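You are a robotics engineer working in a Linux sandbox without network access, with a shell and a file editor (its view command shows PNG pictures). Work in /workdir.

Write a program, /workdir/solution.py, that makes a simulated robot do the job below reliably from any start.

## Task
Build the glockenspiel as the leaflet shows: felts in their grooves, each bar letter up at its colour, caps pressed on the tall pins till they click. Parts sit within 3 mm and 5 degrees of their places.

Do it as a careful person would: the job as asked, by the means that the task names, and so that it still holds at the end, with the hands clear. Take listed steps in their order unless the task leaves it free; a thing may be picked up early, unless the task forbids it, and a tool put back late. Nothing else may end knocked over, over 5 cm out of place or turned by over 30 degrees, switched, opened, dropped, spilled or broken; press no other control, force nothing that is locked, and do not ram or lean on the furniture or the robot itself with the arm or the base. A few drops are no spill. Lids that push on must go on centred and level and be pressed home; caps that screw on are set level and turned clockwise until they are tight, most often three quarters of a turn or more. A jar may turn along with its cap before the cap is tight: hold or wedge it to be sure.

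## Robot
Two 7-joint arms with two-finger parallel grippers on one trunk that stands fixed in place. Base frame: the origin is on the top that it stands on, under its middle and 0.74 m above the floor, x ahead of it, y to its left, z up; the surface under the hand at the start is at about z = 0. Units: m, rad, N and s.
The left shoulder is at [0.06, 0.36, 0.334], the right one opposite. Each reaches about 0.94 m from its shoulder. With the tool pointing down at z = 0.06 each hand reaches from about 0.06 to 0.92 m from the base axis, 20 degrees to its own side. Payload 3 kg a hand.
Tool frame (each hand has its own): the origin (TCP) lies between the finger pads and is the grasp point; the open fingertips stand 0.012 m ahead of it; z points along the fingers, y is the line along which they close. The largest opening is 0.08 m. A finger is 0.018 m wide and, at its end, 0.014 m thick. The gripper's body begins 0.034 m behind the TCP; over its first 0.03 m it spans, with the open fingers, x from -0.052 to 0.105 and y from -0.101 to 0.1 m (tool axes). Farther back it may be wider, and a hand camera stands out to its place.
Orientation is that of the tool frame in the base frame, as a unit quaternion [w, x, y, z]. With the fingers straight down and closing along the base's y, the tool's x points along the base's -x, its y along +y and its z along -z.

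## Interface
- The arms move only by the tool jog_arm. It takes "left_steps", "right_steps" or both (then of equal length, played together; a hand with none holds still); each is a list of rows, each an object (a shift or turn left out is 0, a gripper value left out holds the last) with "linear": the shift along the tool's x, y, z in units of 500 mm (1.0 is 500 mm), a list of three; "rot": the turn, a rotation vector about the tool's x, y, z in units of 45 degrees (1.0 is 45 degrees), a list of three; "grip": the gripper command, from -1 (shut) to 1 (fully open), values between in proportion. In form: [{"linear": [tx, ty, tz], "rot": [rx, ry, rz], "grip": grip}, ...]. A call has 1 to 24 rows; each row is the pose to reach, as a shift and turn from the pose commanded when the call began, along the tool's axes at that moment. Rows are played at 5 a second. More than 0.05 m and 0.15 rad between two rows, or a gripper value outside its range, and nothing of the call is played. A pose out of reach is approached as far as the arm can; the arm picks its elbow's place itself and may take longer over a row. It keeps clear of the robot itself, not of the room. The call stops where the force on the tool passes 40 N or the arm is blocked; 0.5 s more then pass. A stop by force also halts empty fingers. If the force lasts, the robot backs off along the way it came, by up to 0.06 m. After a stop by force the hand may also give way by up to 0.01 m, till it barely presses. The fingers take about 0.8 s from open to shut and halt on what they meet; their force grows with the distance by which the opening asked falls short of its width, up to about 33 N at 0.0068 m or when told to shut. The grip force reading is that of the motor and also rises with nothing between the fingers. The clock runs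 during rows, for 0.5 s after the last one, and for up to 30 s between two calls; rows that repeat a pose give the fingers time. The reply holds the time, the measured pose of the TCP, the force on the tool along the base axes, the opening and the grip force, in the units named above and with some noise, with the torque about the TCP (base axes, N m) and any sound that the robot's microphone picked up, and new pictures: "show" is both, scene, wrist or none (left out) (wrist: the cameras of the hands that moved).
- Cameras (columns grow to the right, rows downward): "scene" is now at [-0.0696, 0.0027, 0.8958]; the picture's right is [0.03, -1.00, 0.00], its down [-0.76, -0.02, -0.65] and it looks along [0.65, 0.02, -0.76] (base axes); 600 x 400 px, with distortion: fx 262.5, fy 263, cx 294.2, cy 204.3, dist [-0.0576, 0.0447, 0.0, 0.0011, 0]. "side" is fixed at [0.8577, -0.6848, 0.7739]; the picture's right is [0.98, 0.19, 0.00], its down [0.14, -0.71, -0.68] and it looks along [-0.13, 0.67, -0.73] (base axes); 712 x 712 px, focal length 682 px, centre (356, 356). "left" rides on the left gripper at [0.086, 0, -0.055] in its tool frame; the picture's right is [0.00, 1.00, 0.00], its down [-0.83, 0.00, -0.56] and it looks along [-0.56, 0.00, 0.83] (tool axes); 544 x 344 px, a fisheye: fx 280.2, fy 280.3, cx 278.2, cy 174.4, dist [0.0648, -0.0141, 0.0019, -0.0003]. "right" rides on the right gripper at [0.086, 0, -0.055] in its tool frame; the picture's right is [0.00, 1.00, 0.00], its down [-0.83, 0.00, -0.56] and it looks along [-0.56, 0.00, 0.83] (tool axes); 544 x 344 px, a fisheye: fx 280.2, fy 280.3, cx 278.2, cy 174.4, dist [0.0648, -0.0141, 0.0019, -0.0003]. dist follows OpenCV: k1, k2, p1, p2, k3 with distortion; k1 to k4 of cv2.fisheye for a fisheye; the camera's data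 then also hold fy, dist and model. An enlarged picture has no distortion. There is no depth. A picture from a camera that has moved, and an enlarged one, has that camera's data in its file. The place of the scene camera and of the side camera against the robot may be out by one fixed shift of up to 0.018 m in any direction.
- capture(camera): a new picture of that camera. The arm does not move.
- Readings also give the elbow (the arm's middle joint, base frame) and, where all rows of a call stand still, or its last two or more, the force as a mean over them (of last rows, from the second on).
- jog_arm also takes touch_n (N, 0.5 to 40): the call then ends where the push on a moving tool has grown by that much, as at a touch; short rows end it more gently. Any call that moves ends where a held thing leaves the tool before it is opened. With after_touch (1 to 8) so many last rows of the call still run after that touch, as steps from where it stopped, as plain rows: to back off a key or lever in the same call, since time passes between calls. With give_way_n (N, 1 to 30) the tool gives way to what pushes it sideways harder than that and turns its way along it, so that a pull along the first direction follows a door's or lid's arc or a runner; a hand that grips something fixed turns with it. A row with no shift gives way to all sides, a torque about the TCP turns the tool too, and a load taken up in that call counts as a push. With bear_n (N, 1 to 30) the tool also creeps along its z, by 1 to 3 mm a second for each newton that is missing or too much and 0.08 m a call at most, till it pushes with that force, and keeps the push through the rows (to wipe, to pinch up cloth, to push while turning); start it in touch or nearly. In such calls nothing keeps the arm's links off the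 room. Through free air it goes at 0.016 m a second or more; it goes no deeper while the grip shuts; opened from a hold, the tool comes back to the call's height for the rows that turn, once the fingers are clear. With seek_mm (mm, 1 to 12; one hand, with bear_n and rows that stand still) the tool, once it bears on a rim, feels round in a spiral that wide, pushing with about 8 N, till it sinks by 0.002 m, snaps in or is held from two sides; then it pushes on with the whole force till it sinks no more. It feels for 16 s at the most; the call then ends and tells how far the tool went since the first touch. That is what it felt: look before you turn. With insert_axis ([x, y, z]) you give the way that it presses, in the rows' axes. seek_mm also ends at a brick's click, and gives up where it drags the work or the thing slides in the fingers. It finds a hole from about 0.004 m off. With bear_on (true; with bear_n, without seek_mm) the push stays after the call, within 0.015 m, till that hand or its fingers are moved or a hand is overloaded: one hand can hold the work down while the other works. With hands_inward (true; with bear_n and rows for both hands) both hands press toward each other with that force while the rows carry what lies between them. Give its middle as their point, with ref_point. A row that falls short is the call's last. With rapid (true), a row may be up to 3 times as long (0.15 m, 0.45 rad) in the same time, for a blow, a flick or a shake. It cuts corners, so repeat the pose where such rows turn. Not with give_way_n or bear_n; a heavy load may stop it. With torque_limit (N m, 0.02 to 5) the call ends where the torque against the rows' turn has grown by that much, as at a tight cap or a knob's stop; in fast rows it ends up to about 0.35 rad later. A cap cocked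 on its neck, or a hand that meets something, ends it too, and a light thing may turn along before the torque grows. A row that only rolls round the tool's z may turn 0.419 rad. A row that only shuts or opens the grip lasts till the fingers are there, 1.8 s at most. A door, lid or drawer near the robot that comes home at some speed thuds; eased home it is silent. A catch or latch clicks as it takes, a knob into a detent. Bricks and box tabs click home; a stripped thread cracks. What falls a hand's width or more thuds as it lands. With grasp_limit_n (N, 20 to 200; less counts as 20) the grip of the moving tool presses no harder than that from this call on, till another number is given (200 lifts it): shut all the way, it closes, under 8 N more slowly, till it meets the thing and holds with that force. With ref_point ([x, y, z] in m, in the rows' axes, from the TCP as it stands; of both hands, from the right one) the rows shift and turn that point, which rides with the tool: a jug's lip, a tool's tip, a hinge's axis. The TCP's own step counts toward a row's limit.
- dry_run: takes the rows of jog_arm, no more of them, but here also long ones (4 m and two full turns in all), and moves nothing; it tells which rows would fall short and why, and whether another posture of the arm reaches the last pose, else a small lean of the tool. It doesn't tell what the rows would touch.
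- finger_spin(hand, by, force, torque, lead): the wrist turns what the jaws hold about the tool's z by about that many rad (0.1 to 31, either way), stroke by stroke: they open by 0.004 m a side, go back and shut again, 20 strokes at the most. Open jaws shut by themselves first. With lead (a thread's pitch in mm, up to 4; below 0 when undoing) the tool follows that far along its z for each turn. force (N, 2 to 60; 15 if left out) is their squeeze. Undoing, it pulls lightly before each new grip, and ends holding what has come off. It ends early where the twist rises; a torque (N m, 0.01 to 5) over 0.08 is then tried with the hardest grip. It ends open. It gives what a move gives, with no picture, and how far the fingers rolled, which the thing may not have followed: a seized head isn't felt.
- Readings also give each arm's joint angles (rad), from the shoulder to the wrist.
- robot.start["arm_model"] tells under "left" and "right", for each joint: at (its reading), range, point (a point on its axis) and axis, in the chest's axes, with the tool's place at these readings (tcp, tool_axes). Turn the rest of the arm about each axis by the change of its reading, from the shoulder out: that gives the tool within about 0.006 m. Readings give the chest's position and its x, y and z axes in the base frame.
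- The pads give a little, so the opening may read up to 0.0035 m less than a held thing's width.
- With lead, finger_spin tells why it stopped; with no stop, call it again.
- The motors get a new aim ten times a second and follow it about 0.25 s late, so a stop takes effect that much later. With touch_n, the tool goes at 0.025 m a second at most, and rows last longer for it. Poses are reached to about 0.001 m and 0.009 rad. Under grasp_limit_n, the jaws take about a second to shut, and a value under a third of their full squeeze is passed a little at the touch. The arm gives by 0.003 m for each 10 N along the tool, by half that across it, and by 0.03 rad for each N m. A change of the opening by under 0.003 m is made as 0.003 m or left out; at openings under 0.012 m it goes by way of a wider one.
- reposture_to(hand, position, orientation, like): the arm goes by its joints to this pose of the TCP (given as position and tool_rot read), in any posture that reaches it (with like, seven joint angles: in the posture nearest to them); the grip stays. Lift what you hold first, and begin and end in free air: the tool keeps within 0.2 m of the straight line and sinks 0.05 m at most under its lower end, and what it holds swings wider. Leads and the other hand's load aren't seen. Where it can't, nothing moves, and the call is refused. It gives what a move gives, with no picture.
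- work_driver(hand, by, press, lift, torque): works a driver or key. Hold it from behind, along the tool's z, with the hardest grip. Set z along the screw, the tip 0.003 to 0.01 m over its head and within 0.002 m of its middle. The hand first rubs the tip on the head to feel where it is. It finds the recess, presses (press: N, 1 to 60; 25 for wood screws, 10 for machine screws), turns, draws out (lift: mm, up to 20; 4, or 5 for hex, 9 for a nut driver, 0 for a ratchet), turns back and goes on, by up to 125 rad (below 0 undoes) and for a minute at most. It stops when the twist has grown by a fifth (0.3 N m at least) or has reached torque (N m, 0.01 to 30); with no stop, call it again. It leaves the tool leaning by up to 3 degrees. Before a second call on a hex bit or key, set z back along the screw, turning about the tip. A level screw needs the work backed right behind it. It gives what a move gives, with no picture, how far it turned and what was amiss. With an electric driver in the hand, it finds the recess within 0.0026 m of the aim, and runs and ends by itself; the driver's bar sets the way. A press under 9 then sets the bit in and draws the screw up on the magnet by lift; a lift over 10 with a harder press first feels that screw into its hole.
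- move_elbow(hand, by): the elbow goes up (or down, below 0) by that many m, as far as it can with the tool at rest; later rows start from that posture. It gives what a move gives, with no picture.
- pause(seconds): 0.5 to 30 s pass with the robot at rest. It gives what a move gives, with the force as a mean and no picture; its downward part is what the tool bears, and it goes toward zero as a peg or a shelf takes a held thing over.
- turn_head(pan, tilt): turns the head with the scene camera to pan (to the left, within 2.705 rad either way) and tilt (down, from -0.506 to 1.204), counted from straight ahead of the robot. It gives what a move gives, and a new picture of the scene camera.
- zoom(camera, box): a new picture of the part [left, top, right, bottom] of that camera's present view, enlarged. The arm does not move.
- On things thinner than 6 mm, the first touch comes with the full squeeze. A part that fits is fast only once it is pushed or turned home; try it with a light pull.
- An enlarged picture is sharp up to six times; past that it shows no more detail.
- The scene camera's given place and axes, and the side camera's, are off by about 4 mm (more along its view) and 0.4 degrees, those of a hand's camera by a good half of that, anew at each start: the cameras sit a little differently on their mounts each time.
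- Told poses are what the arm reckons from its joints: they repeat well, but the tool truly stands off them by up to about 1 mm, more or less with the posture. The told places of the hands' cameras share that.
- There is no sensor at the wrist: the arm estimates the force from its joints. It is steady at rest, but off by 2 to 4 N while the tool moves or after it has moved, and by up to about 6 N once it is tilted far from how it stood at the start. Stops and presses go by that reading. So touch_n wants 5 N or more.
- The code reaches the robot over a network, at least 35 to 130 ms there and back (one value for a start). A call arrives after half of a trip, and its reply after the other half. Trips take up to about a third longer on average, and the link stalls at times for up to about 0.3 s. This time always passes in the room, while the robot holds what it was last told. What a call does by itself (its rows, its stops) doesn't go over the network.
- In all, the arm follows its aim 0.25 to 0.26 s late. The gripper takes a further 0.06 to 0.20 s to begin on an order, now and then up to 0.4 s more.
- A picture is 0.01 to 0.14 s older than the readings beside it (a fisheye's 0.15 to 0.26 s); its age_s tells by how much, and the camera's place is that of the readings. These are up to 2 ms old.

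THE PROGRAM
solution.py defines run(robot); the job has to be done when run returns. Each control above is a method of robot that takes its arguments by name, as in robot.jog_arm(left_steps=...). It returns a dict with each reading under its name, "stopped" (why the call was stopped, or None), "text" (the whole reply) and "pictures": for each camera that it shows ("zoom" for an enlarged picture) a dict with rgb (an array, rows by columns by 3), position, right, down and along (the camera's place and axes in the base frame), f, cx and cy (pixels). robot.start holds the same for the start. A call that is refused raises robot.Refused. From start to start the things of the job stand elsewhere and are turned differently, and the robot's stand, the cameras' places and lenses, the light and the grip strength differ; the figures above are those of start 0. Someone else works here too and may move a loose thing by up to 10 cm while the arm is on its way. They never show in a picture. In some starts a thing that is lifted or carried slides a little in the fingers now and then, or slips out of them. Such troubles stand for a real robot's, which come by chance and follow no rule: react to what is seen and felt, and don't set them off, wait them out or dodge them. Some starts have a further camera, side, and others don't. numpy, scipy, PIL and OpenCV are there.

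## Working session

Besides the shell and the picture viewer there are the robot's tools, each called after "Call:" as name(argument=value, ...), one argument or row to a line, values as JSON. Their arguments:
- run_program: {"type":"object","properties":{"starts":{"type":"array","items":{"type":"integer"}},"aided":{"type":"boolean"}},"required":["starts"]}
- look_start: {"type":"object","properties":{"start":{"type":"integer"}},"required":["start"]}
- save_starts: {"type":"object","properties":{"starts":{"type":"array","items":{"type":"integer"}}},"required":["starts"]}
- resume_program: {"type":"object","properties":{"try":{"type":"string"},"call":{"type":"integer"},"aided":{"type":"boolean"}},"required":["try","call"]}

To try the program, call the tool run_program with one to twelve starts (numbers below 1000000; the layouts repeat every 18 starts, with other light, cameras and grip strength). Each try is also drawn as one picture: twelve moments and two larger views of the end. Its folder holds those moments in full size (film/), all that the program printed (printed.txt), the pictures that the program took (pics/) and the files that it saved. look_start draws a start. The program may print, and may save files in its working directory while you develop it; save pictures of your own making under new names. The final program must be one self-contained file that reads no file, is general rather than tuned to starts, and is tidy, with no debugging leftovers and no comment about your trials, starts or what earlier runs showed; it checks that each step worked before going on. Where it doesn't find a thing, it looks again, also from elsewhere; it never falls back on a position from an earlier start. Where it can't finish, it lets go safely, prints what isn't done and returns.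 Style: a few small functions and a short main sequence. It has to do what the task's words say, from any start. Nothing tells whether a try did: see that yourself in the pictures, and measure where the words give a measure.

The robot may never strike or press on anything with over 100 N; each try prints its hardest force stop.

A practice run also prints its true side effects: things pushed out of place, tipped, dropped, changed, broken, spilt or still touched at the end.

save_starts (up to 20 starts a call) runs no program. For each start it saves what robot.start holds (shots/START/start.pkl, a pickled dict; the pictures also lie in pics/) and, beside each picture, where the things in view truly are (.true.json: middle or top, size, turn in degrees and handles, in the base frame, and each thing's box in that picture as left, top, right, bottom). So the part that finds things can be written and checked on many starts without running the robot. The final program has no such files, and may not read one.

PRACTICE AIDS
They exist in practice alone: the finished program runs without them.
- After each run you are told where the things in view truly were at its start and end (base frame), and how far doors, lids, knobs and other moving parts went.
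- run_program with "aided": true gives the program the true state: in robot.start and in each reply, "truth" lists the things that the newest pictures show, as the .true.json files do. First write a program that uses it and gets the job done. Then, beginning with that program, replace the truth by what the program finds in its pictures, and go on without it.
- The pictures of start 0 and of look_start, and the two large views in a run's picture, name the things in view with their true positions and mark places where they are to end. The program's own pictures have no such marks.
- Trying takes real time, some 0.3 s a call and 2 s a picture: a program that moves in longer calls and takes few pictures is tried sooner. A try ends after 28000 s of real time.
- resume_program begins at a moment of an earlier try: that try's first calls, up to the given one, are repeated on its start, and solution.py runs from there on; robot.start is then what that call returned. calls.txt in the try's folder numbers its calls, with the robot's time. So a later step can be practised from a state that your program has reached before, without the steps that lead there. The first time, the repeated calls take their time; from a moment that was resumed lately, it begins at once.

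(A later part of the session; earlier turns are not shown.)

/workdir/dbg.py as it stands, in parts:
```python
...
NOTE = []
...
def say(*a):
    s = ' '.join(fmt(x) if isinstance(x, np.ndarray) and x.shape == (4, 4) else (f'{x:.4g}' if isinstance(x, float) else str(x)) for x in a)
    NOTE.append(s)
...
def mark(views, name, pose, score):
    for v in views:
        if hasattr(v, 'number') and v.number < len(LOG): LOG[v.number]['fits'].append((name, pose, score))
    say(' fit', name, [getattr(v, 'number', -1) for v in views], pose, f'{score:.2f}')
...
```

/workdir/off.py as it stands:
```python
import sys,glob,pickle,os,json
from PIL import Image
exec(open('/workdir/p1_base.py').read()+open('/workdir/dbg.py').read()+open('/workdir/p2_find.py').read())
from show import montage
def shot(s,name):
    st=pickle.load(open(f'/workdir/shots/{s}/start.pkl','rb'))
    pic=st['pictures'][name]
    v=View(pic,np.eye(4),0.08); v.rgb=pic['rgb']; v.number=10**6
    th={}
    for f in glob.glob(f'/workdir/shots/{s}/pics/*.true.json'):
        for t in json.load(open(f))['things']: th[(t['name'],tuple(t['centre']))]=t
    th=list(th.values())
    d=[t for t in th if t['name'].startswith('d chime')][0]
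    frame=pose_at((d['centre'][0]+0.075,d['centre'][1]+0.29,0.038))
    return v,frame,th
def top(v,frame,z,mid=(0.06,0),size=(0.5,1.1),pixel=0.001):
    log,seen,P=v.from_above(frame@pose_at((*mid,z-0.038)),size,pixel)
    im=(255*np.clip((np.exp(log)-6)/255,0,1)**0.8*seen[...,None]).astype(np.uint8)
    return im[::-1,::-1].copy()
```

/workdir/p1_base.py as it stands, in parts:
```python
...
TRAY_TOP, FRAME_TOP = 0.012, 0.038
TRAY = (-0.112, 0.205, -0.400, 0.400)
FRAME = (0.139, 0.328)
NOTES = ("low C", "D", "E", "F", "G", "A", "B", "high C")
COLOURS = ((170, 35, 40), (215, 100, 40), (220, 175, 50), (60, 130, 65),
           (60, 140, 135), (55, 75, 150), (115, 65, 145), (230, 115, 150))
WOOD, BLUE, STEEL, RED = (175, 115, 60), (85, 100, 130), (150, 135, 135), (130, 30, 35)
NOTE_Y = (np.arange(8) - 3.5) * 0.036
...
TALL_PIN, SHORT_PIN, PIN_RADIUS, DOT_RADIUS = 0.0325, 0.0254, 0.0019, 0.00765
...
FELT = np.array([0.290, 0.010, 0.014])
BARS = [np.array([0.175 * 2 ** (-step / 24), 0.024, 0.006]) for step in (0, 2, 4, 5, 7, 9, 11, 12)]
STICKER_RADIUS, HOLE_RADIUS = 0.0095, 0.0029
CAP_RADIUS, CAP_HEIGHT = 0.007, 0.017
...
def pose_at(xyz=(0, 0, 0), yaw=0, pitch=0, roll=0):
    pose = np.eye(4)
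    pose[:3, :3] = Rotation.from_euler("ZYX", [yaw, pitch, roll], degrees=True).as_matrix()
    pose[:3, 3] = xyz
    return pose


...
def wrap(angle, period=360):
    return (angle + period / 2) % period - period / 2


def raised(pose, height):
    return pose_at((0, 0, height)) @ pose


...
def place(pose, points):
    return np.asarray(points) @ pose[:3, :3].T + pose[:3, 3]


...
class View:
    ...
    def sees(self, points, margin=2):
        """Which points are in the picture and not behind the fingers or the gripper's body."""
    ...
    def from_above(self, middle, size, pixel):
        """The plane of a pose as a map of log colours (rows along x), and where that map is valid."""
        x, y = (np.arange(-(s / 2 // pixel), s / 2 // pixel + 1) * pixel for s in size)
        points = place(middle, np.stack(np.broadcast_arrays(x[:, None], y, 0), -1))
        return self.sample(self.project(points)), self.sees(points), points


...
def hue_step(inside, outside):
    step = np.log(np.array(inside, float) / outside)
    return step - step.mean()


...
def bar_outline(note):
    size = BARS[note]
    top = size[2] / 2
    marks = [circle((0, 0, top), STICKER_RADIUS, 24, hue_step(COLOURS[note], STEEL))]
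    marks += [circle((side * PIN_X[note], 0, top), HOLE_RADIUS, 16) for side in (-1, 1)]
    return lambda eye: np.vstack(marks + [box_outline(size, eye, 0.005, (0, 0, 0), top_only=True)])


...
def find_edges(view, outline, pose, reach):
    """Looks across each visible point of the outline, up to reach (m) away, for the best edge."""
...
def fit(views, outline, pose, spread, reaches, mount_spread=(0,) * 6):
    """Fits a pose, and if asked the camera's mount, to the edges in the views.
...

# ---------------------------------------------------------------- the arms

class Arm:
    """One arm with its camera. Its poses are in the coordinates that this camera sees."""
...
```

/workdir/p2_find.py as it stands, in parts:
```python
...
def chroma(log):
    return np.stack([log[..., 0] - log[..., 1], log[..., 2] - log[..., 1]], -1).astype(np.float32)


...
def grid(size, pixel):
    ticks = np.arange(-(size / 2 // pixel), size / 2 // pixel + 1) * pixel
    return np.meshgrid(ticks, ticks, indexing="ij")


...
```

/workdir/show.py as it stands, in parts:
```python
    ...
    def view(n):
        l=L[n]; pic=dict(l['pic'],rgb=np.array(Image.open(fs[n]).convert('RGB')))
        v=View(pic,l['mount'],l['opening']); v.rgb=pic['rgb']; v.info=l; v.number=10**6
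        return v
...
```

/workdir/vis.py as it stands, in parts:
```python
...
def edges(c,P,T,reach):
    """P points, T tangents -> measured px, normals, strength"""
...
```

View /workdir/tmp/m1.png

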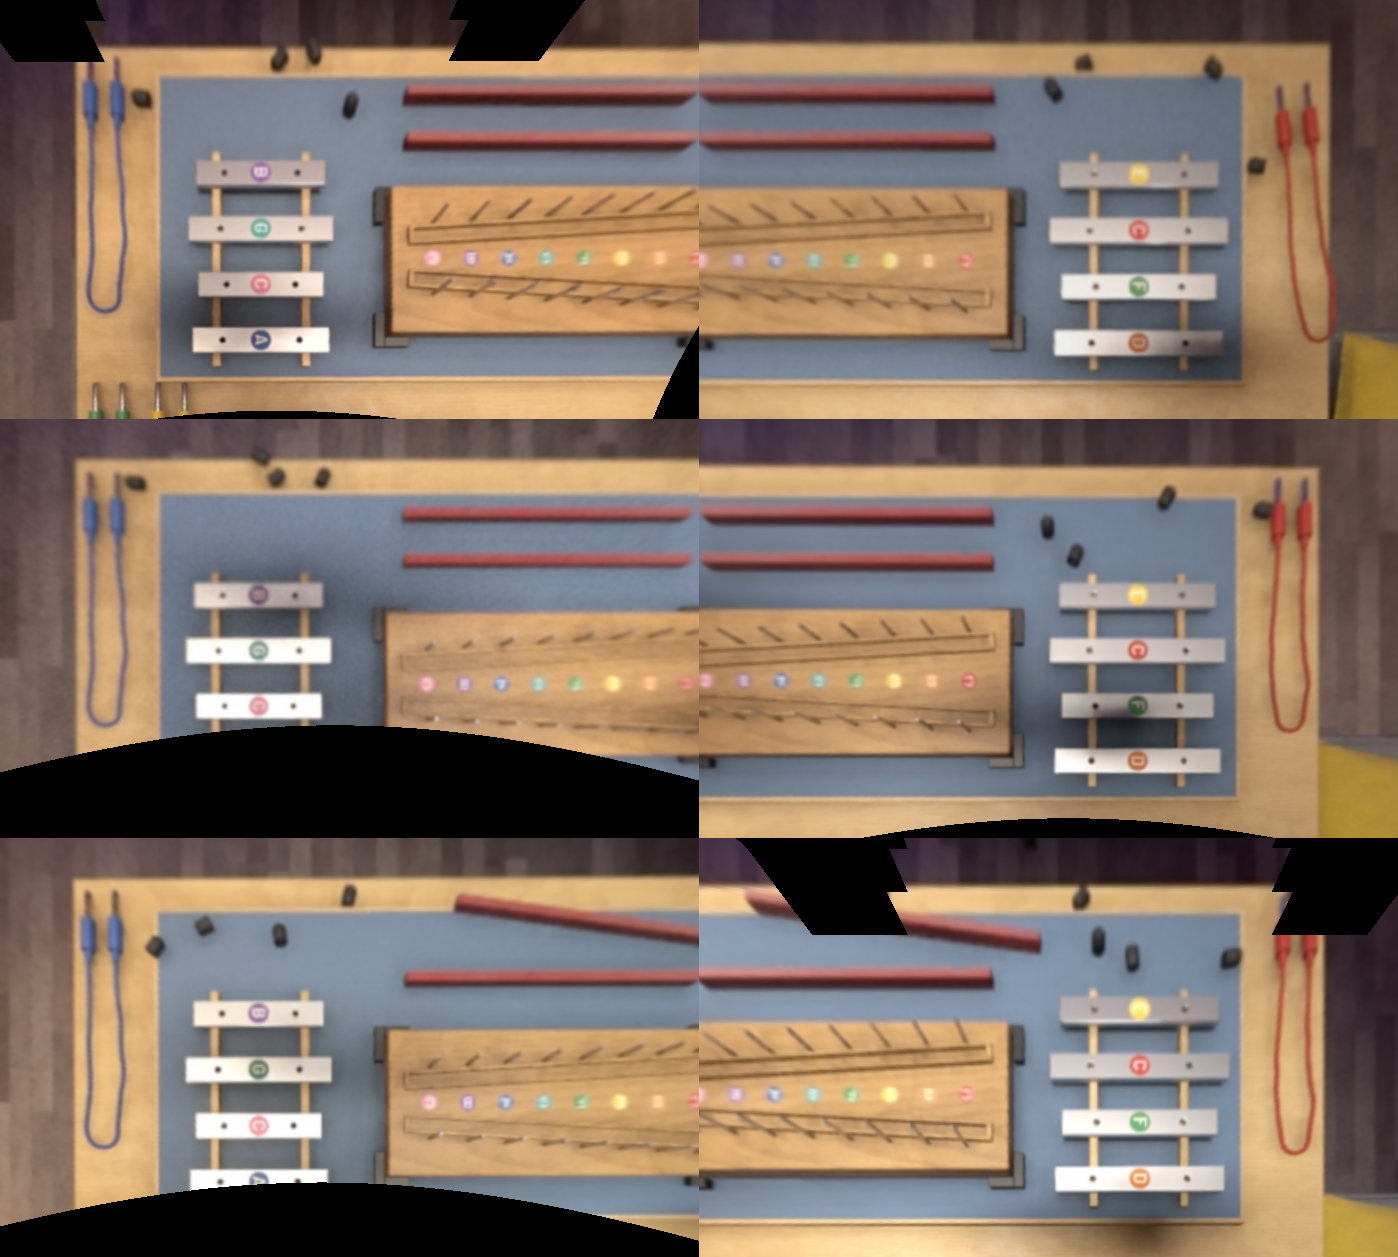

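View /workdir/tmp/m2.png

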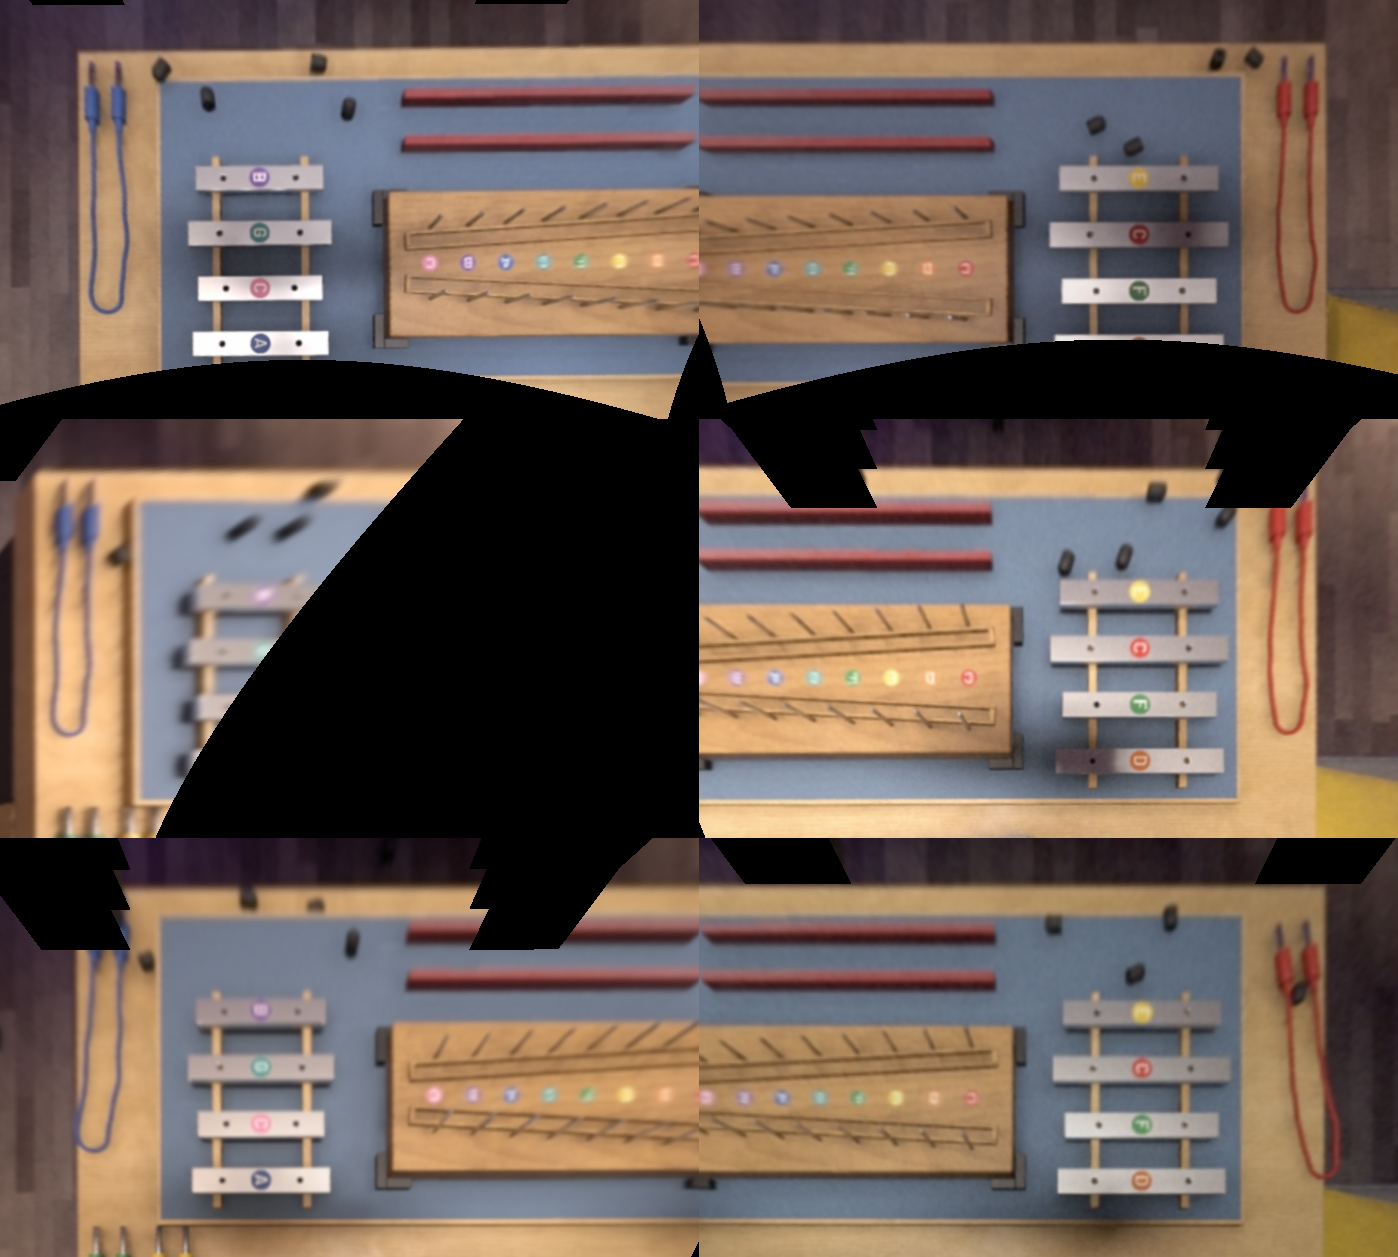

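```bash
cd /workdir && python3 -c "
from off import *
import time
# sticker chroma relative to the bar
names=['low c','d ','e ','f ','g ','a ','b ','high c']
res={i:[] for i in range(8)}
for s in range(18):
    for cam in ('left','right'):
        v,f,th=shot(s,cam)
        for i,n in enumerate(names):
            t=[t for t in th if t['name'].startswith(n) and 'chime' in t['name']][0]
            c=np.array(t['centre'])+(0,0,0.003)
            if (c[1]>0)!=(cam=='left') or not v.sees(c[None],12)[0]: continue
            p,sc,_=fit([v],bar_outline(i),pose_at(t['centre'],90),(0.004,0.004,0,0,0,1),(0.006,0.004,0.002))
            log,seen,P=v.from_above(p@pose_at((0,0,0.003)),(0.05,0.05),0.001)
            x,y=grid(0.05,0.001); r=np.hypot(x,y)
            d=log[r<0.008].mean(0)-log[(r>0.012)&(r<0.022)&(abs(y)<0.008)].mean(0)
            ch=chroma(d); u=d-d.mean(); h=hue_step(COLOURS[i],STEEL)
            res[i].append((np.degrees(np.arctan2((u[0]+u[1]-2*u[2])/6**.5,(u[0]-u[1])/2**.5)),norm(u),sc))
for i in range(8):
    a=np.array(res[i]); h=hue_step(COLOURS[i],STEEL); ref=np.degrees(np.arctan2((h[0]+h[1]-2*h[2])/6**.5,(h[0]-h[1])/2**.5))
    d=wrap(a[:,0]-ref)
    print(NOTES[i],len(a),'ref',round(ref),'hue dev',np.round(np.percentile(d,[0,25,50,75,100])),'sat',np.round(np.percentile(a[:,1],[0,50,100]),2),'score',np.round(np.percentile(a[:,2],[0,50,100]),2))
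"; python3 -c "
from PIL import Image;import glob
for f in sorted(glob.glob('/workdir/runs/006_start0/pics/*.png'))[::8]: print(f,Image.open(f).size)"
```

```text
low C 18 ref 25 hue dev [ 7.  9. 10. 11. 16.] sat [0.37 0.46 0.57] score [0.74 0.84 0.93]
D 12 ref 65 hue dev [-13.  -9.  -8.  -6.  -1.] sat [0.34 0.43 0.59] score [0.77 0.81 0.89]
E 18 ref 85 hue dev [-6. -3. -2.  1. 15.] sat [0.29 0.52 0.63] score [0.73 0.83 0.91]
F 17 ref 162 hue dev [-27. -16. -14. -10.  -2.] sat [0.18 0.22 0.27] score [0.65 0.78 0.9 ]
G 17 ref -152 hue dev [-37.  -8.  -3.  -0.   4.] sat [0.08 0.24 0.32] score [0.62 0.81 0.89]
A 13 ref -112 hue dev [ 6.  9. 12. 22. 37.] sat [0.09 0.17 0.27] score [0.65 0.7  0.81]
B 18 ref -55 hue dev [-19. -11.  -9.  -5.  27.] sat [0.1  0.17 0.22] score [0.51 0.83 0.89]
high C 16 ref 3 hue dev [-10.   3.  10.  13.  26.] sat [0.12 0.26 0.31] score [0.7  0.78 0.85]
/workdir/runs/006_start0/pics/000_left.png (544, 344)
/workdir/runs/006_start0/pics/015_zoom.png (544, 544)
/workdir/runs/006_start0/pics/043_zoom.png (544, 544)
/workdir/runs/006_start0/pics/069_zoom.png (544, 544)
/workdir/runs/006_start0/pics/098_zoom.png (544, 544)
/workdir/runs/006_start0/pics/128_zoom.png (544, 544)
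/workdir/runs/006_start0/pics/156_zoom.png (544, 544)
```

```bash
cd /workdir && cat > p2_find.py <<'E'


# ---------------------------------------------------------------- spotting things in a wide view

def chroma(log):
    return np.float32(log - log.mean(axis=-1, keepdims=True))


def grid(size, pixel):
    ticks = np.arange(-(size / 2 // pixel), size / 2 // pixel + 1) * pixel
    return np.meshgrid(ticks, ticks, indexing="ij")


def best_matches(image, model, yaws, points, count):
    """Where a model, turned by any of the yaws, correlates best with a map: (pose, score) pairs."""
    middle = ((len(model) - 1) / 2,) * 2
    image, model = np.float32(np.atleast_3d(image)), np.float32(np.atleast_3d(model))
    scores = np.array([
        sum(cv2.filter2D(image[..., k], -1, cv2.warpAffine(model[..., k], turn, model.shape[:2]), borderType=0)
            for k in range(model.shape[2]))
        for turn in (cv2.getRotationMatrix2D(middle, float(yaw), 1) for yaw in yaws)])
    best = scores.max(axis=0)
    peaks = np.argwhere(best == cv2.dilate(best, np.ones((9, 9))))
    peaks = peaks[np.argsort(-best[tuple(peaks.T)])[:count]]
    return [(pose_at(points[r, c], yaws[scores[:, r, c].argmax()]), best[r, c]) for r, c in peaks]


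def contrast_model(inside, outside):
    return inside / inside.sum() - outside / outside.sum()


def spot_frame(view):
    """The frame's rough pose: the best match of its wood, its dots and the blue round it."""
    log, seen, points = view.from_above(pose_at((0.6, 0, FRAME_TOP)), (0.7, 0.9), 0.002)
    x, y = grid(0.42, 0.002)
    model = np.zeros(x.shape + (3,)) + BLUE
    model[(abs(x) < FRAME[0] / 2) & (abs(y) < FRAME[1] / 2)] = WOOD
    for colour, at in zip(COLOURS, NOTE_Y):
        model[np.hypot(x, y - at) < DOT_RADIUS] = colour
    inside = (abs(x) < FRAME[0] / 2 + 0.025) & (abs(y) < FRAME[1] / 2 + 0.025)
    model, image = chroma(np.log(model)), chroma(log)
    model = (model - model[inside].mean(axis=0)) * inside[..., None]
    image = (image - image[seen].mean(axis=0)) * seen[..., None]
    return best_matches(image, model, range(-60, 61, 3), points, 1)[0][0]


def work_map(view, frame, height, pixel):
    """The table round the frame from above, at a height over the tray."""
    log, seen, points = view.from_above(frame @ pose_at((0, 0, TRAY_TOP - FRAME_TOP + height)), (0.56, 1.04), pixel)
    return log, seen & within(TABLE, place(inv(frame), points)), points


def within(box, points):
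    return (box[0] < points[..., 0]) & (points[..., 0] < box[1]) & (box[2] < points[..., 1]) & (points[..., 1] < box[3])


def spot_felts(view, frame):
    """Poses of long red strips, the clearest first."""
    log, seen, points = work_map(view, frame, FELT[2] / 2, 0.002)
    redness = np.clip(log @ (1, -2, 1), 0.1, 0.6) * seen
    x, y = np.abs(grid(0.34, 0.002))
    inside = (x < FELT[0] / 2) & (y < FELT[1] / 2)
    model = contrast_model(inside, (x < FELT[0] / 2 + 0.02) & (y < 0.018) & ~inside)
    found = []
    for pose, match in best_matches(redness, model, np.arange(0, 180, 2), points, 12):
        if match > 0.12:
            pose, score, _ = fit([view], felt_outline, pose, (0.01, 0.005, 0.001, 0, 0, 2), (0.01, 0.01, 0.005, 0.003, 0.002))
            mark([view], 'felt', pose, score); say('  match', float(match))  #D
            if score > 0.35 and all(norm(pose[:3, 3] - other[:3, 3]) > 0.008 for other in found):
                found.append(pose)
    return found


def spot_bars(view, frame, note):
    """Poses of bars with a sticker of about this note's colour, the likeliest first."""
    log, seen, points = work_map(view, frame, RAIL_HEIGHT + BARS[note][2], 0.002)
    hue = hue_step(COLOURS[note], STEEL)
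    radius = np.hypot(*grid(0.03, 0.002))
    model = contrast_model(radius < 0.0085, (radius > 0.0095) & (radius < 0.0125))
    found = []
    for pose, _ in best_matches(chroma(log) @ hue / norm(hue) * seen, model, [0], points, 16):
        starts = [raised(pose, -BARS[note][2] / 2) @ pose_at(yaw=yaw) for yaw in range(0, 180, 10)]
        found.append(best_fit([view], bar_outline(note), starts, (0.003, 0.003, 0.004, 0, 0, 5), (0.005, 0.003, 0.002)))
    found = [(pose, score) for pose, score in found if score > 0.5]
    for pose, score in found: mark([view], f'bar{note}', pose, score)  #D
    return [pose for pose, _ in sorted(found, key=lambda pair: -pair[1])]


def spot_caps(view, frame):
    """Poses of small dark things, the clearest first."""
    log, seen, points = work_map(view, frame, CAP_RADIUS / 2, 0.001)
    light = log.max(axis=-1)
    darkness = np.clip(np.median(light[seen]) - light, 0.4, 1.0) - 0.4
    radius = np.hypot(*grid(0.04, 0.001))
    model = contrast_model(radius < 0.007, (radius > 0.012) & (radius < 0.018))
    found = [(pose, match) for pose, match in best_matches(darkness * seen, model, [0], points, 16) if match > 0.2]
    for pose, match in found: mark([view], 'cap', pose, match)  #D
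    return [pose for pose, _ in found]
E
python3 - <<'E'
import re
s=open('/workdir/p1_base.py').read()
s=s.replace('''TRAY = (-0.112, 0.205, -0.400, 0.400)
''','''TRAY, TABLE = (-0.112, 0.205, -0.400, 0.400), (-0.22, 0.255, -0.50, 0.50)
RAIL_HEIGHT = 0.009
''')
s=s.replace('''

# ---------------------------------------------------------------- the arms''','''

def best_fit(views, outline, starts, spread, reaches, keep=2):
    """The best pose and score of the fits from those starts that lie nearest to edges."""
    def support(pose):
        return np.mean(np.r_[0, find_edges(views[0], outline, pose, reaches[-1])[3]])

    starts = sorted(starts, key=support, reverse=True)[:keep] if len(starts) > keep else starts
    return max((fit(views, outline, start, spread, reaches)[:2] for start in starts), key=lambda pair: pair[1])


# ---------------------------------------------------------------- the arms''')
open('/workdir/p1_base.py','w').write(s)
E
cat > t3.py <<'E'
from off import *
import time
names=['low c','d ','e ','f ','g ','a ','b ','high c']
T=0;N=0
for s in range(18):
    for cam in ('left','right'):
        v,f,th=shot(s,cam); out=[]
        for i,n in enumerate(names):
            t=[t for t in th if t['name'].startswith(n) and 'chime' in t['name']][0]
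            c=np.array(t['centre'])
            if (c[1]>0)!=(cam=='left') or not v.sees(c[None],25)[0]: continue
            NOTE.clear(); t0=time.time(); r=spot_bars(v,f,i); T+=time.time()-t0; N+=1
            ok=[norm(p[:2,3]-c[:2])<0.012 for p in r]
            sc=[float(l.split()[-1]) for l in NOTE]
            out.append(f"{NOTES[i]}:{''.join('Y' if o else 'n' for o in ok)} {sorted(sc)[::-1][:2]}")
        print(s,cam,' | '.join(out))
print(T/N)
E
python3 t3.py
```

```text
0 left G:Yn [0.85, 0.57] | A:Ynnn [0.71, 0.6] | B:nnn [0.59, 0.52] | high C:Ynnnn [0.78, 0.52]
0 right low C:Ynnnn [0.86, 0.7] | D:Ynnn [0.82, 0.69] | E:Yn [0.9, 0.65] | F:Y [0.82]
1 left G: [] | B:nn [0.57, 0.53] | high C:nn [0.51, 0.51]
1 right low C:Ynnnnn [0.81, 0.59] | E:Y [0.9] | F:Y [0.91]
2 left G:Y [0.86] | A:n [0.57] | B:n [0.5] | high C:nnnn [0.54, 0.53]
2 right low C:Ynnnnnn [0.87, 0.8] | E:Ynn [0.87, 0.71] | F:Yn [0.83, 0.5]
3 left G: [] | B:nn [0.52, 0.51]
3 right low C:Ynnnn [0.9, 0.65] | D:Ynnnn [0.85, 0.73] | E:Ynn [0.85, 0.7] | F:Y [0.8]
4 left G:nnn [0.57, 0.54] | A:nn [0.57, 0.52] | B:nn [0.53, 0.51] | high C:nnn [0.53, 0.51]
4 right low C:Ynnnnn [0.88, 0.67] | D:Ynnnn [0.83, 0.72] | E:Ynn [0.88, 0.66] | F:Ynn [0.82, 0.51]
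5 left G:nn [0.51, 0.5] | B:Ynn [0.85, 0.54] | high C:nnn [0.55, 0.51]
5 right low C:Ynnnn [0.93, 0.76] | D:Ynn [0.89, 0.72] | E:Yn [0.79, 0.71] | F:Ynnn [0.9, 0.74]
6 left G:nnn [0.62, 0.53] | A:nnnn [0.61, 0.6] | B:nn [0.53, 0.51] | high C:nnnnnn [0.59, 0.54]
6 right low C:Ynnnn [0.75, 0.6] | E:Yn [0.82, 0.53]
7 left G:n [0.52] | B:Yn [0.86, 0.54] | high C:nnn [0.57, 0.54]
7 right low C:Ynnnnnn [0.8, 0.61] | E:Ynnn [0.84, 0.57]
8 left G: [] | B:n [0.51] | high C:Ynn [0.78, 0.53]
8 right low C:Ynnnnnn [0.85, 0.68] | E:Ynn [0.92, 0.65] | F:Y [0.78]
9 left G: [] | B:Ynn [0.82, 0.61] | high C:Yn [0.75, 0.52]
9 right low C:Ynnnnn [0.85, 0.59] | E:Ynn [0.87, 0.66] | F:Y [0.81]
10 left 
10 right low C:Ynnn [0.87, 0.74] | D:Yn [0.82, 0.78] | E:Yn [0.73, 0.72] | F:Ynn [0.82, 0.55]
11 left G:nnn [0.54, 0.53] | A:n [0.52] | B:Ynn [0.83, 0.58] | high C:n [0.55]
11 right low C:Ynnnnnnn [0.9, 0.66] | D:Yn [0.85, 0.74] | E:Yn [0.86, 0.69] | F:Y [0.79]
12 left G:n [0.51] | A:nn [0.55, 0.53] | B:nnn [0.59, 0.55] | high C:n [0.53]
12 right low C:Ynnnnnn [0.88, 0.73] | D:Ynnn [0.82, 0.74] | E:Ynn [0.82, 0.65] | F:Ynnnn [0.83, 0.54]
13 left G:n [0.52] | A:n [0.51] | B: [] | high C:Ynn [0.84, 0.58]
13 right low C:Ynnnnn [0.8, 0.57] | E:Ynn [0.89, 0.63]
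14 left G:nn [0.59, 0.58] | A:n [0.56] | B:n [0.51] | high C:n [0.53]
14 right low C:Ynnnnn [0.93, 0.61] | D:Ynnn [0.9, 0.79] | E:Ynn [0.84, 0.75] | F:Ynnnnnnn [0.86, 0.55]
15 left G:nn [0.62, 0.53] | A:nn [0.69, 0.62] | B:n [0.52] | high C:nn [0.53, 0.52]
15 right low C:Ynnnnnn [0.88, 0.68] | D:Ynnn [0.86, 0.72] | E:Yn [0.86, 0.7] | F:Y [0.79]
16 left G:nnnn [0.63, 0.57] | A:nnnnn [0.62, 0.59] | B:n [0.56] | high C:nnnnnnnn [0.59, 0.53]
16 right low C:Ynnnnnn [0.85, 0.73] | D:Ynn [0.85, 0.69] | E:nn [0.63, 0.54] | F:Yn [0.85, 0.54]
17 left G:nn [0.53, 0.5] | B:nn [0.53, 0.52]
17 right low C:Ynnnnnn [0.85, 0.68] | E:Ynn [0.9, 0.71] | F:Y [0.78]
0.38810834685961404
```

```bash
cd /workdir && python3 -c "
from off import *
for s in range(0,18):
  for cam in ('left','right'):
    v,f,th=shot(s,cam)
    log,seen,P=work_map(v,f,0.015,0.002); L=place(inv(f),P)
    warm=log[...,0]-log[...,2]
    tray=np.median(warm[seen&within((0.11,0.2,-.39,.39),L)]); wood=np.median(warm[seen&within((-0.06,0.06,-.15,.15),L)])
    b=[]
    for t in th:
        if 'chime' in t['name']:
            m=seen&(abs(P[...,0]-t['centre'][0])<0.008)&(abs(P[...,1]-t['centre'][1])<0.055)&(abs(P[...,1]-t['centre'][1])>0.015)
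            if m.sum()>100 and (t['centre'][1]>0)==(cam=='left'): b.append(round(float(np.median(warm[m])),2))
    print(s,cam,round(float(tray),2),round(float(wood),2),b)
" 2>/dev/null
```

```text
0 left -0.12 0.85 [0.19, 0.2, 0.18, 0.2]
0 right -0.22 0.78 [0.13, 0.13, 0.13, 0.1]
1 left -0.25 0.76 [0.13, 0.03, 0.13, 0.11]
1 right -0.14 0.8 [0.13, 0.14, 0.15]
2 left -0.34 0.68 [0.06, 0.05, 0.02, 0.07]
2 right -0.28 0.72 [0.1, 0.1, 0.1, 0.1]
3 left -0.26 0.71 [0.02, 0.14, 0.0]
3 right -0.25 0.74 [0.1, 0.11, 0.1, 0.11]
4 left -0.24 0.73 [0.08, 0.1, 0.06, 0.09]
4 right -0.15 0.7 [0.05, 0.03, 0.04, 0.05]
5 left -0.24 0.73 [0.14, -0.0, 0.17, 0.0]
5 right -0.25 0.74 [0.07, 0.08, 0.06, 0.08]
6 left -0.18 0.78 [0.14, 0.0, 0.12, 0.09]
6 right -0.17 0.79 [0.16, 0.14, 0.17]
7 left -0.3 0.69 [0.11, 0.01, 0.11, 0.02]
7 right -0.34 0.64 [0.04, 0.03, 0.04]
8 left -0.15 0.84 [0.24, 0.23, 0.09]
8 right -0.24 0.75 [0.1, 0.1, 0.09, 0.1]
9 left -0.3 0.68 [0.07, 0.0, 0.05, 0.06]
9 right -0.28 0.72 [0.12, 0.09, 0.09]
10 left -0.22 nan [0.15, 0.15]
10 right -0.21 0.75 [0.12, 0.14, 0.11, 0.12]
11 left -0.22 0.73 [0.11, -0.0, 0.09, 0.11]
11 right -0.19 0.73 [0.09, 0.09, 0.08, 0.07]
12 left -0.26 0.75 [0.16, 0.01, 0.14, 0.15]
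12 right -0.26 0.76 [0.11, 0.16, 0.11, 0.11]
13 left -0.26 0.76 [0.11, -0.02, 0.12, 0.13]
13 right -0.25 0.75 [0.13, 0.14]
14 left -0.17 0.82 [0.16, 0.19, 0.13, 0.17]
14 right -0.21 0.74 [0.09, 0.09, 0.08, 0.08]
15 left -0.18 0.77 [0.17, 0.0, 0.17, 0.01]
15 right -0.14 0.81 [0.15, 0.17, 0.15, 0.16]
16 left -0.16 0.83 [0.19, 0.12, 0.16, 0.14]
16 right -0.2 0.79 [0.15, 0.16, 0.13, 0.15]
17 left -0.22 0.72 [-0.01, 0.14, -0.01]
17 right -0.23 0.72 [0.08, 0.09, 0.07, 0.09]
```

```bash
cd /workdir && python3 - <<'E'
s=open('p2_find.py').read()
a=s.index('def spot_bars'); b=s.index('def spot_caps')
s=s[:a]+'''def spot_bars(view, frame, note):
    """Poses of grey strips that fit this note's bar, the best first."""
    log, seen, points = work_map(view, frame, RAIL_HEIGHT + BARS[note][2] / 2, 0.002)
    greyness = np.clip(1.8 - np.abs(log @ (1, 0, -1) - 0.11) / 0.15, 0, 1) * seen
    x, y = np.abs(grid(0.22, 0.002))
    inside = (x < BARS[note][0] / 2) & (y < BARS[note][1] / 2)
    around = (x < BARS[note][0] / 2 + 0.02) & (y < BARS[note][1] / 2 + 0.008) & ~inside
    sticker = np.hypot(x, y) < STICKER_RADIUS
    found = []
    for pose, match in best_matches(greyness, contrast_model(inside & ~sticker, around), np.arange(0, 180, 5), points, 14):
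        if match > 0.2:
            pose, score, _ = fit([view], bar_outline(note), pose, (0.01, 0.004, 0.004, 0, 0, 3), (0.01, 0.006, 0.003, 0.002))
            found.append((score * hue_match(view, pose, note), pose))
            mark([view], f'bar{note}', pose, found[-1][0])  #D
    return [pose for score, pose in sorted(found, key=lambda pair: -pair[0]) if score > 0.3]


def hue_match(view, bar, note):
    """From 0 to 1: how well the middle of a bar shows the hue of a note's sticker."""
    log, _, _ = view.from_above(bar @ pose_at((0, 0, BARS[note][2] / 2)), (0.04, 0.04), 0.001)
    x, y = grid(0.04, 0.001)
    radius = np.hypot(x, y)
    step = chroma(log[radius < 0.008].mean(axis=0) - log[(radius > 0.012) & (abs(y) < 0.008)].mean(axis=0))
    hue = hue_step(COLOURS[note], STEEL)
    return max(0.0, step @ hue / norm(hue) / max(norm(step), 0.08))


'''+s[b:]
open('p2_find.py','w').write(s)
E
python3 t3.py
```

```text
0 left G:Ynn [0.85, 0.43] | A:Ynnn [0.7, 0.52] | B:Yn [0.83, 0.38] | high C:Ynnn [0.77, 0.31]
0 right low C:Yn [0.85, 0.6] | D:Ynn [0.81, 0.66] | E:Ynnn [0.9, 0.56] | F:Y [0.78, 0.27]
1 left G:Y [0.8, 0.27] | B:Yn [0.84, 0.47] | high C:Y [0.76, 0.28]
1 right low C:Yn [0.78, 0.32] | E:Ynn [0.9, 0.47] | F:Y [0.87, 0.26]
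2 left G:Yn [0.86, 0.36] | A:Ynn [0.66, 0.51] | B:Yn [0.84, 0.4] | high C:Y [0.79, 0.29]
2 right low C:Yn [0.85, 0.69] | E:Yn [0.87, 0.63] | F:YY [0.81, 0.81]
3 left G:Y [0.56, 0.01] | B:YY [0.71, 0.71]
3 right low C:Yn [0.89, 0.56] | D:Ynnn [0.84, 0.64] | E:Ynn [0.85, 0.62] | F:Y [0.78, 0.16]
4 left G:Ynn [0.86, 0.39] | A:Ynnnn [0.66, 0.51] | B:Ynn [0.84, 0.37] | high C:Y [0.79, 0.28]
4 right low C:Ynn [0.87, 0.57] | D:Ynn [0.82, 0.64] | E:Ynnn [0.88, 0.57] | F:Y [0.8, 0.14]
5 left G: [0.11, 0.04] | B:YY [0.84, 0.84] | high C: [0.06, 0.05]
5 right low C:Yn [0.92, 0.62] | D:Ynn [0.89, 0.62] | E:Ynn [0.8, 0.65] | F:Y [0.9, 0.27]
6 left G:Yn [0.9, 0.42] | A:Ynn [0.77, 0.48] | B:Ynnnnnn [0.85, 0.39] | high C:Ynnnn [0.8, 0.37]
6 right low C:Yn [0.74, 0.33] | E:Ynn [0.82, 0.36]
7 left G:Yn [0.81, 0.38] | B:Yn [0.84, 0.44] | high C:Y [0.79, 0.24]
7 right low C:Yn [0.79, 0.38] | E:Ynn [0.83, 0.37]
8 left G:n [0.37, 0.28] | B:Y [0.78, 0.17] | high C: [0.19, 0.09]
8 right low C:Ynn [0.83, 0.6] | E:Ynnn [0.91, 0.54] | F:Y [0.7, 0.12]
9 left G:Yn [0.8, 0.39] | B:Yn [0.82, 0.42] | high C:Yn [0.75, 0.33]
9 right low C:Yn [0.84, 0.34] | E:Ynn [0.87, 0.42] | F:Yn [0.78, 0.32]
10 left 
10 right low C:Yn [0.87, 0.62] | D:Ynn [0.82, 0.67] | E:Ynn [0.73, 0.65] | F:Y [0.83, 0.24]
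11 left G:Yn [0.78, 0.3] | A:Ynnn [0.75, 0.48] | B:Yn [0.81, 0.53] | high C:Y [0.73, 0.26]
11 right low C:Yn [0.89, 0.59] | D:Ynn [0.83, 0.65] | E:Ynnn [0.86, 0.58] | F:Y [0.77, 0.2]
12 left G:Ynnnnnn [0.88, 0.43] | A:Ynnnn [0.68, 0.53] | B:Yn [0.87, 0.49] | high C:Yn [0.85, 0.36]
12 right low C:Ynn [0.86, 0.6] | D:Ynn [0.82, 0.64] | E:Ynn [0.83, 0.6] | F:Y [0.82, 0.16]
13 left G:Yn [0.88, 0.33] | A:Ynn [0.71, 0.46] | B:Yn [0.86, 0.38] | high C:Y [0.83, 0.27]
13 right low C:Yn [0.8, 0.36] | E:Yn [0.88, 0.4]
14 left G:Yn [0.87, 0.43] | A:Ynn [0.7, 0.49] | B:Ynn [0.75, 0.41] | high C:Y [0.78, 0.27]
14 right low C:Yn [0.92, 0.67] | D:Ynn [0.89, 0.69] | E:Ynn [0.84, 0.67] | F:Y [0.86, 0.16]
15 left G:Ynnnnn [0.86, 0.34] | A:Ynn [0.56, 0.55] | B:Ynn [0.86, 0.57] | high C:Yn [0.8, 0.38]
15 right low C:Yn [0.87, 0.57] | D:Ynn [0.86, 0.62] | E:Ynnn [0.86, 0.62] | F:YY [0.77, 0.76]
16 left G:Ynnn [0.89, 0.4] | A:Ynnn [0.73, 0.55] | B:Ynnn [0.85, 0.43] | high C:Yn [0.72, 0.37]
16 right low C:Yn [0.84, 0.58] | D:Ynn [0.86, 0.59] | E:Ynnn [0.72, 0.59] | F:YYn [0.83, 0.83]
17 left G: [0.06, 0.05] | B:Y [0.67, 0.09]
17 right low C:Ynn [0.84, 0.59] | E:Ynnn [0.9, 0.61] | F:Y [0.76, 0.14]
0.4048821489016215
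```

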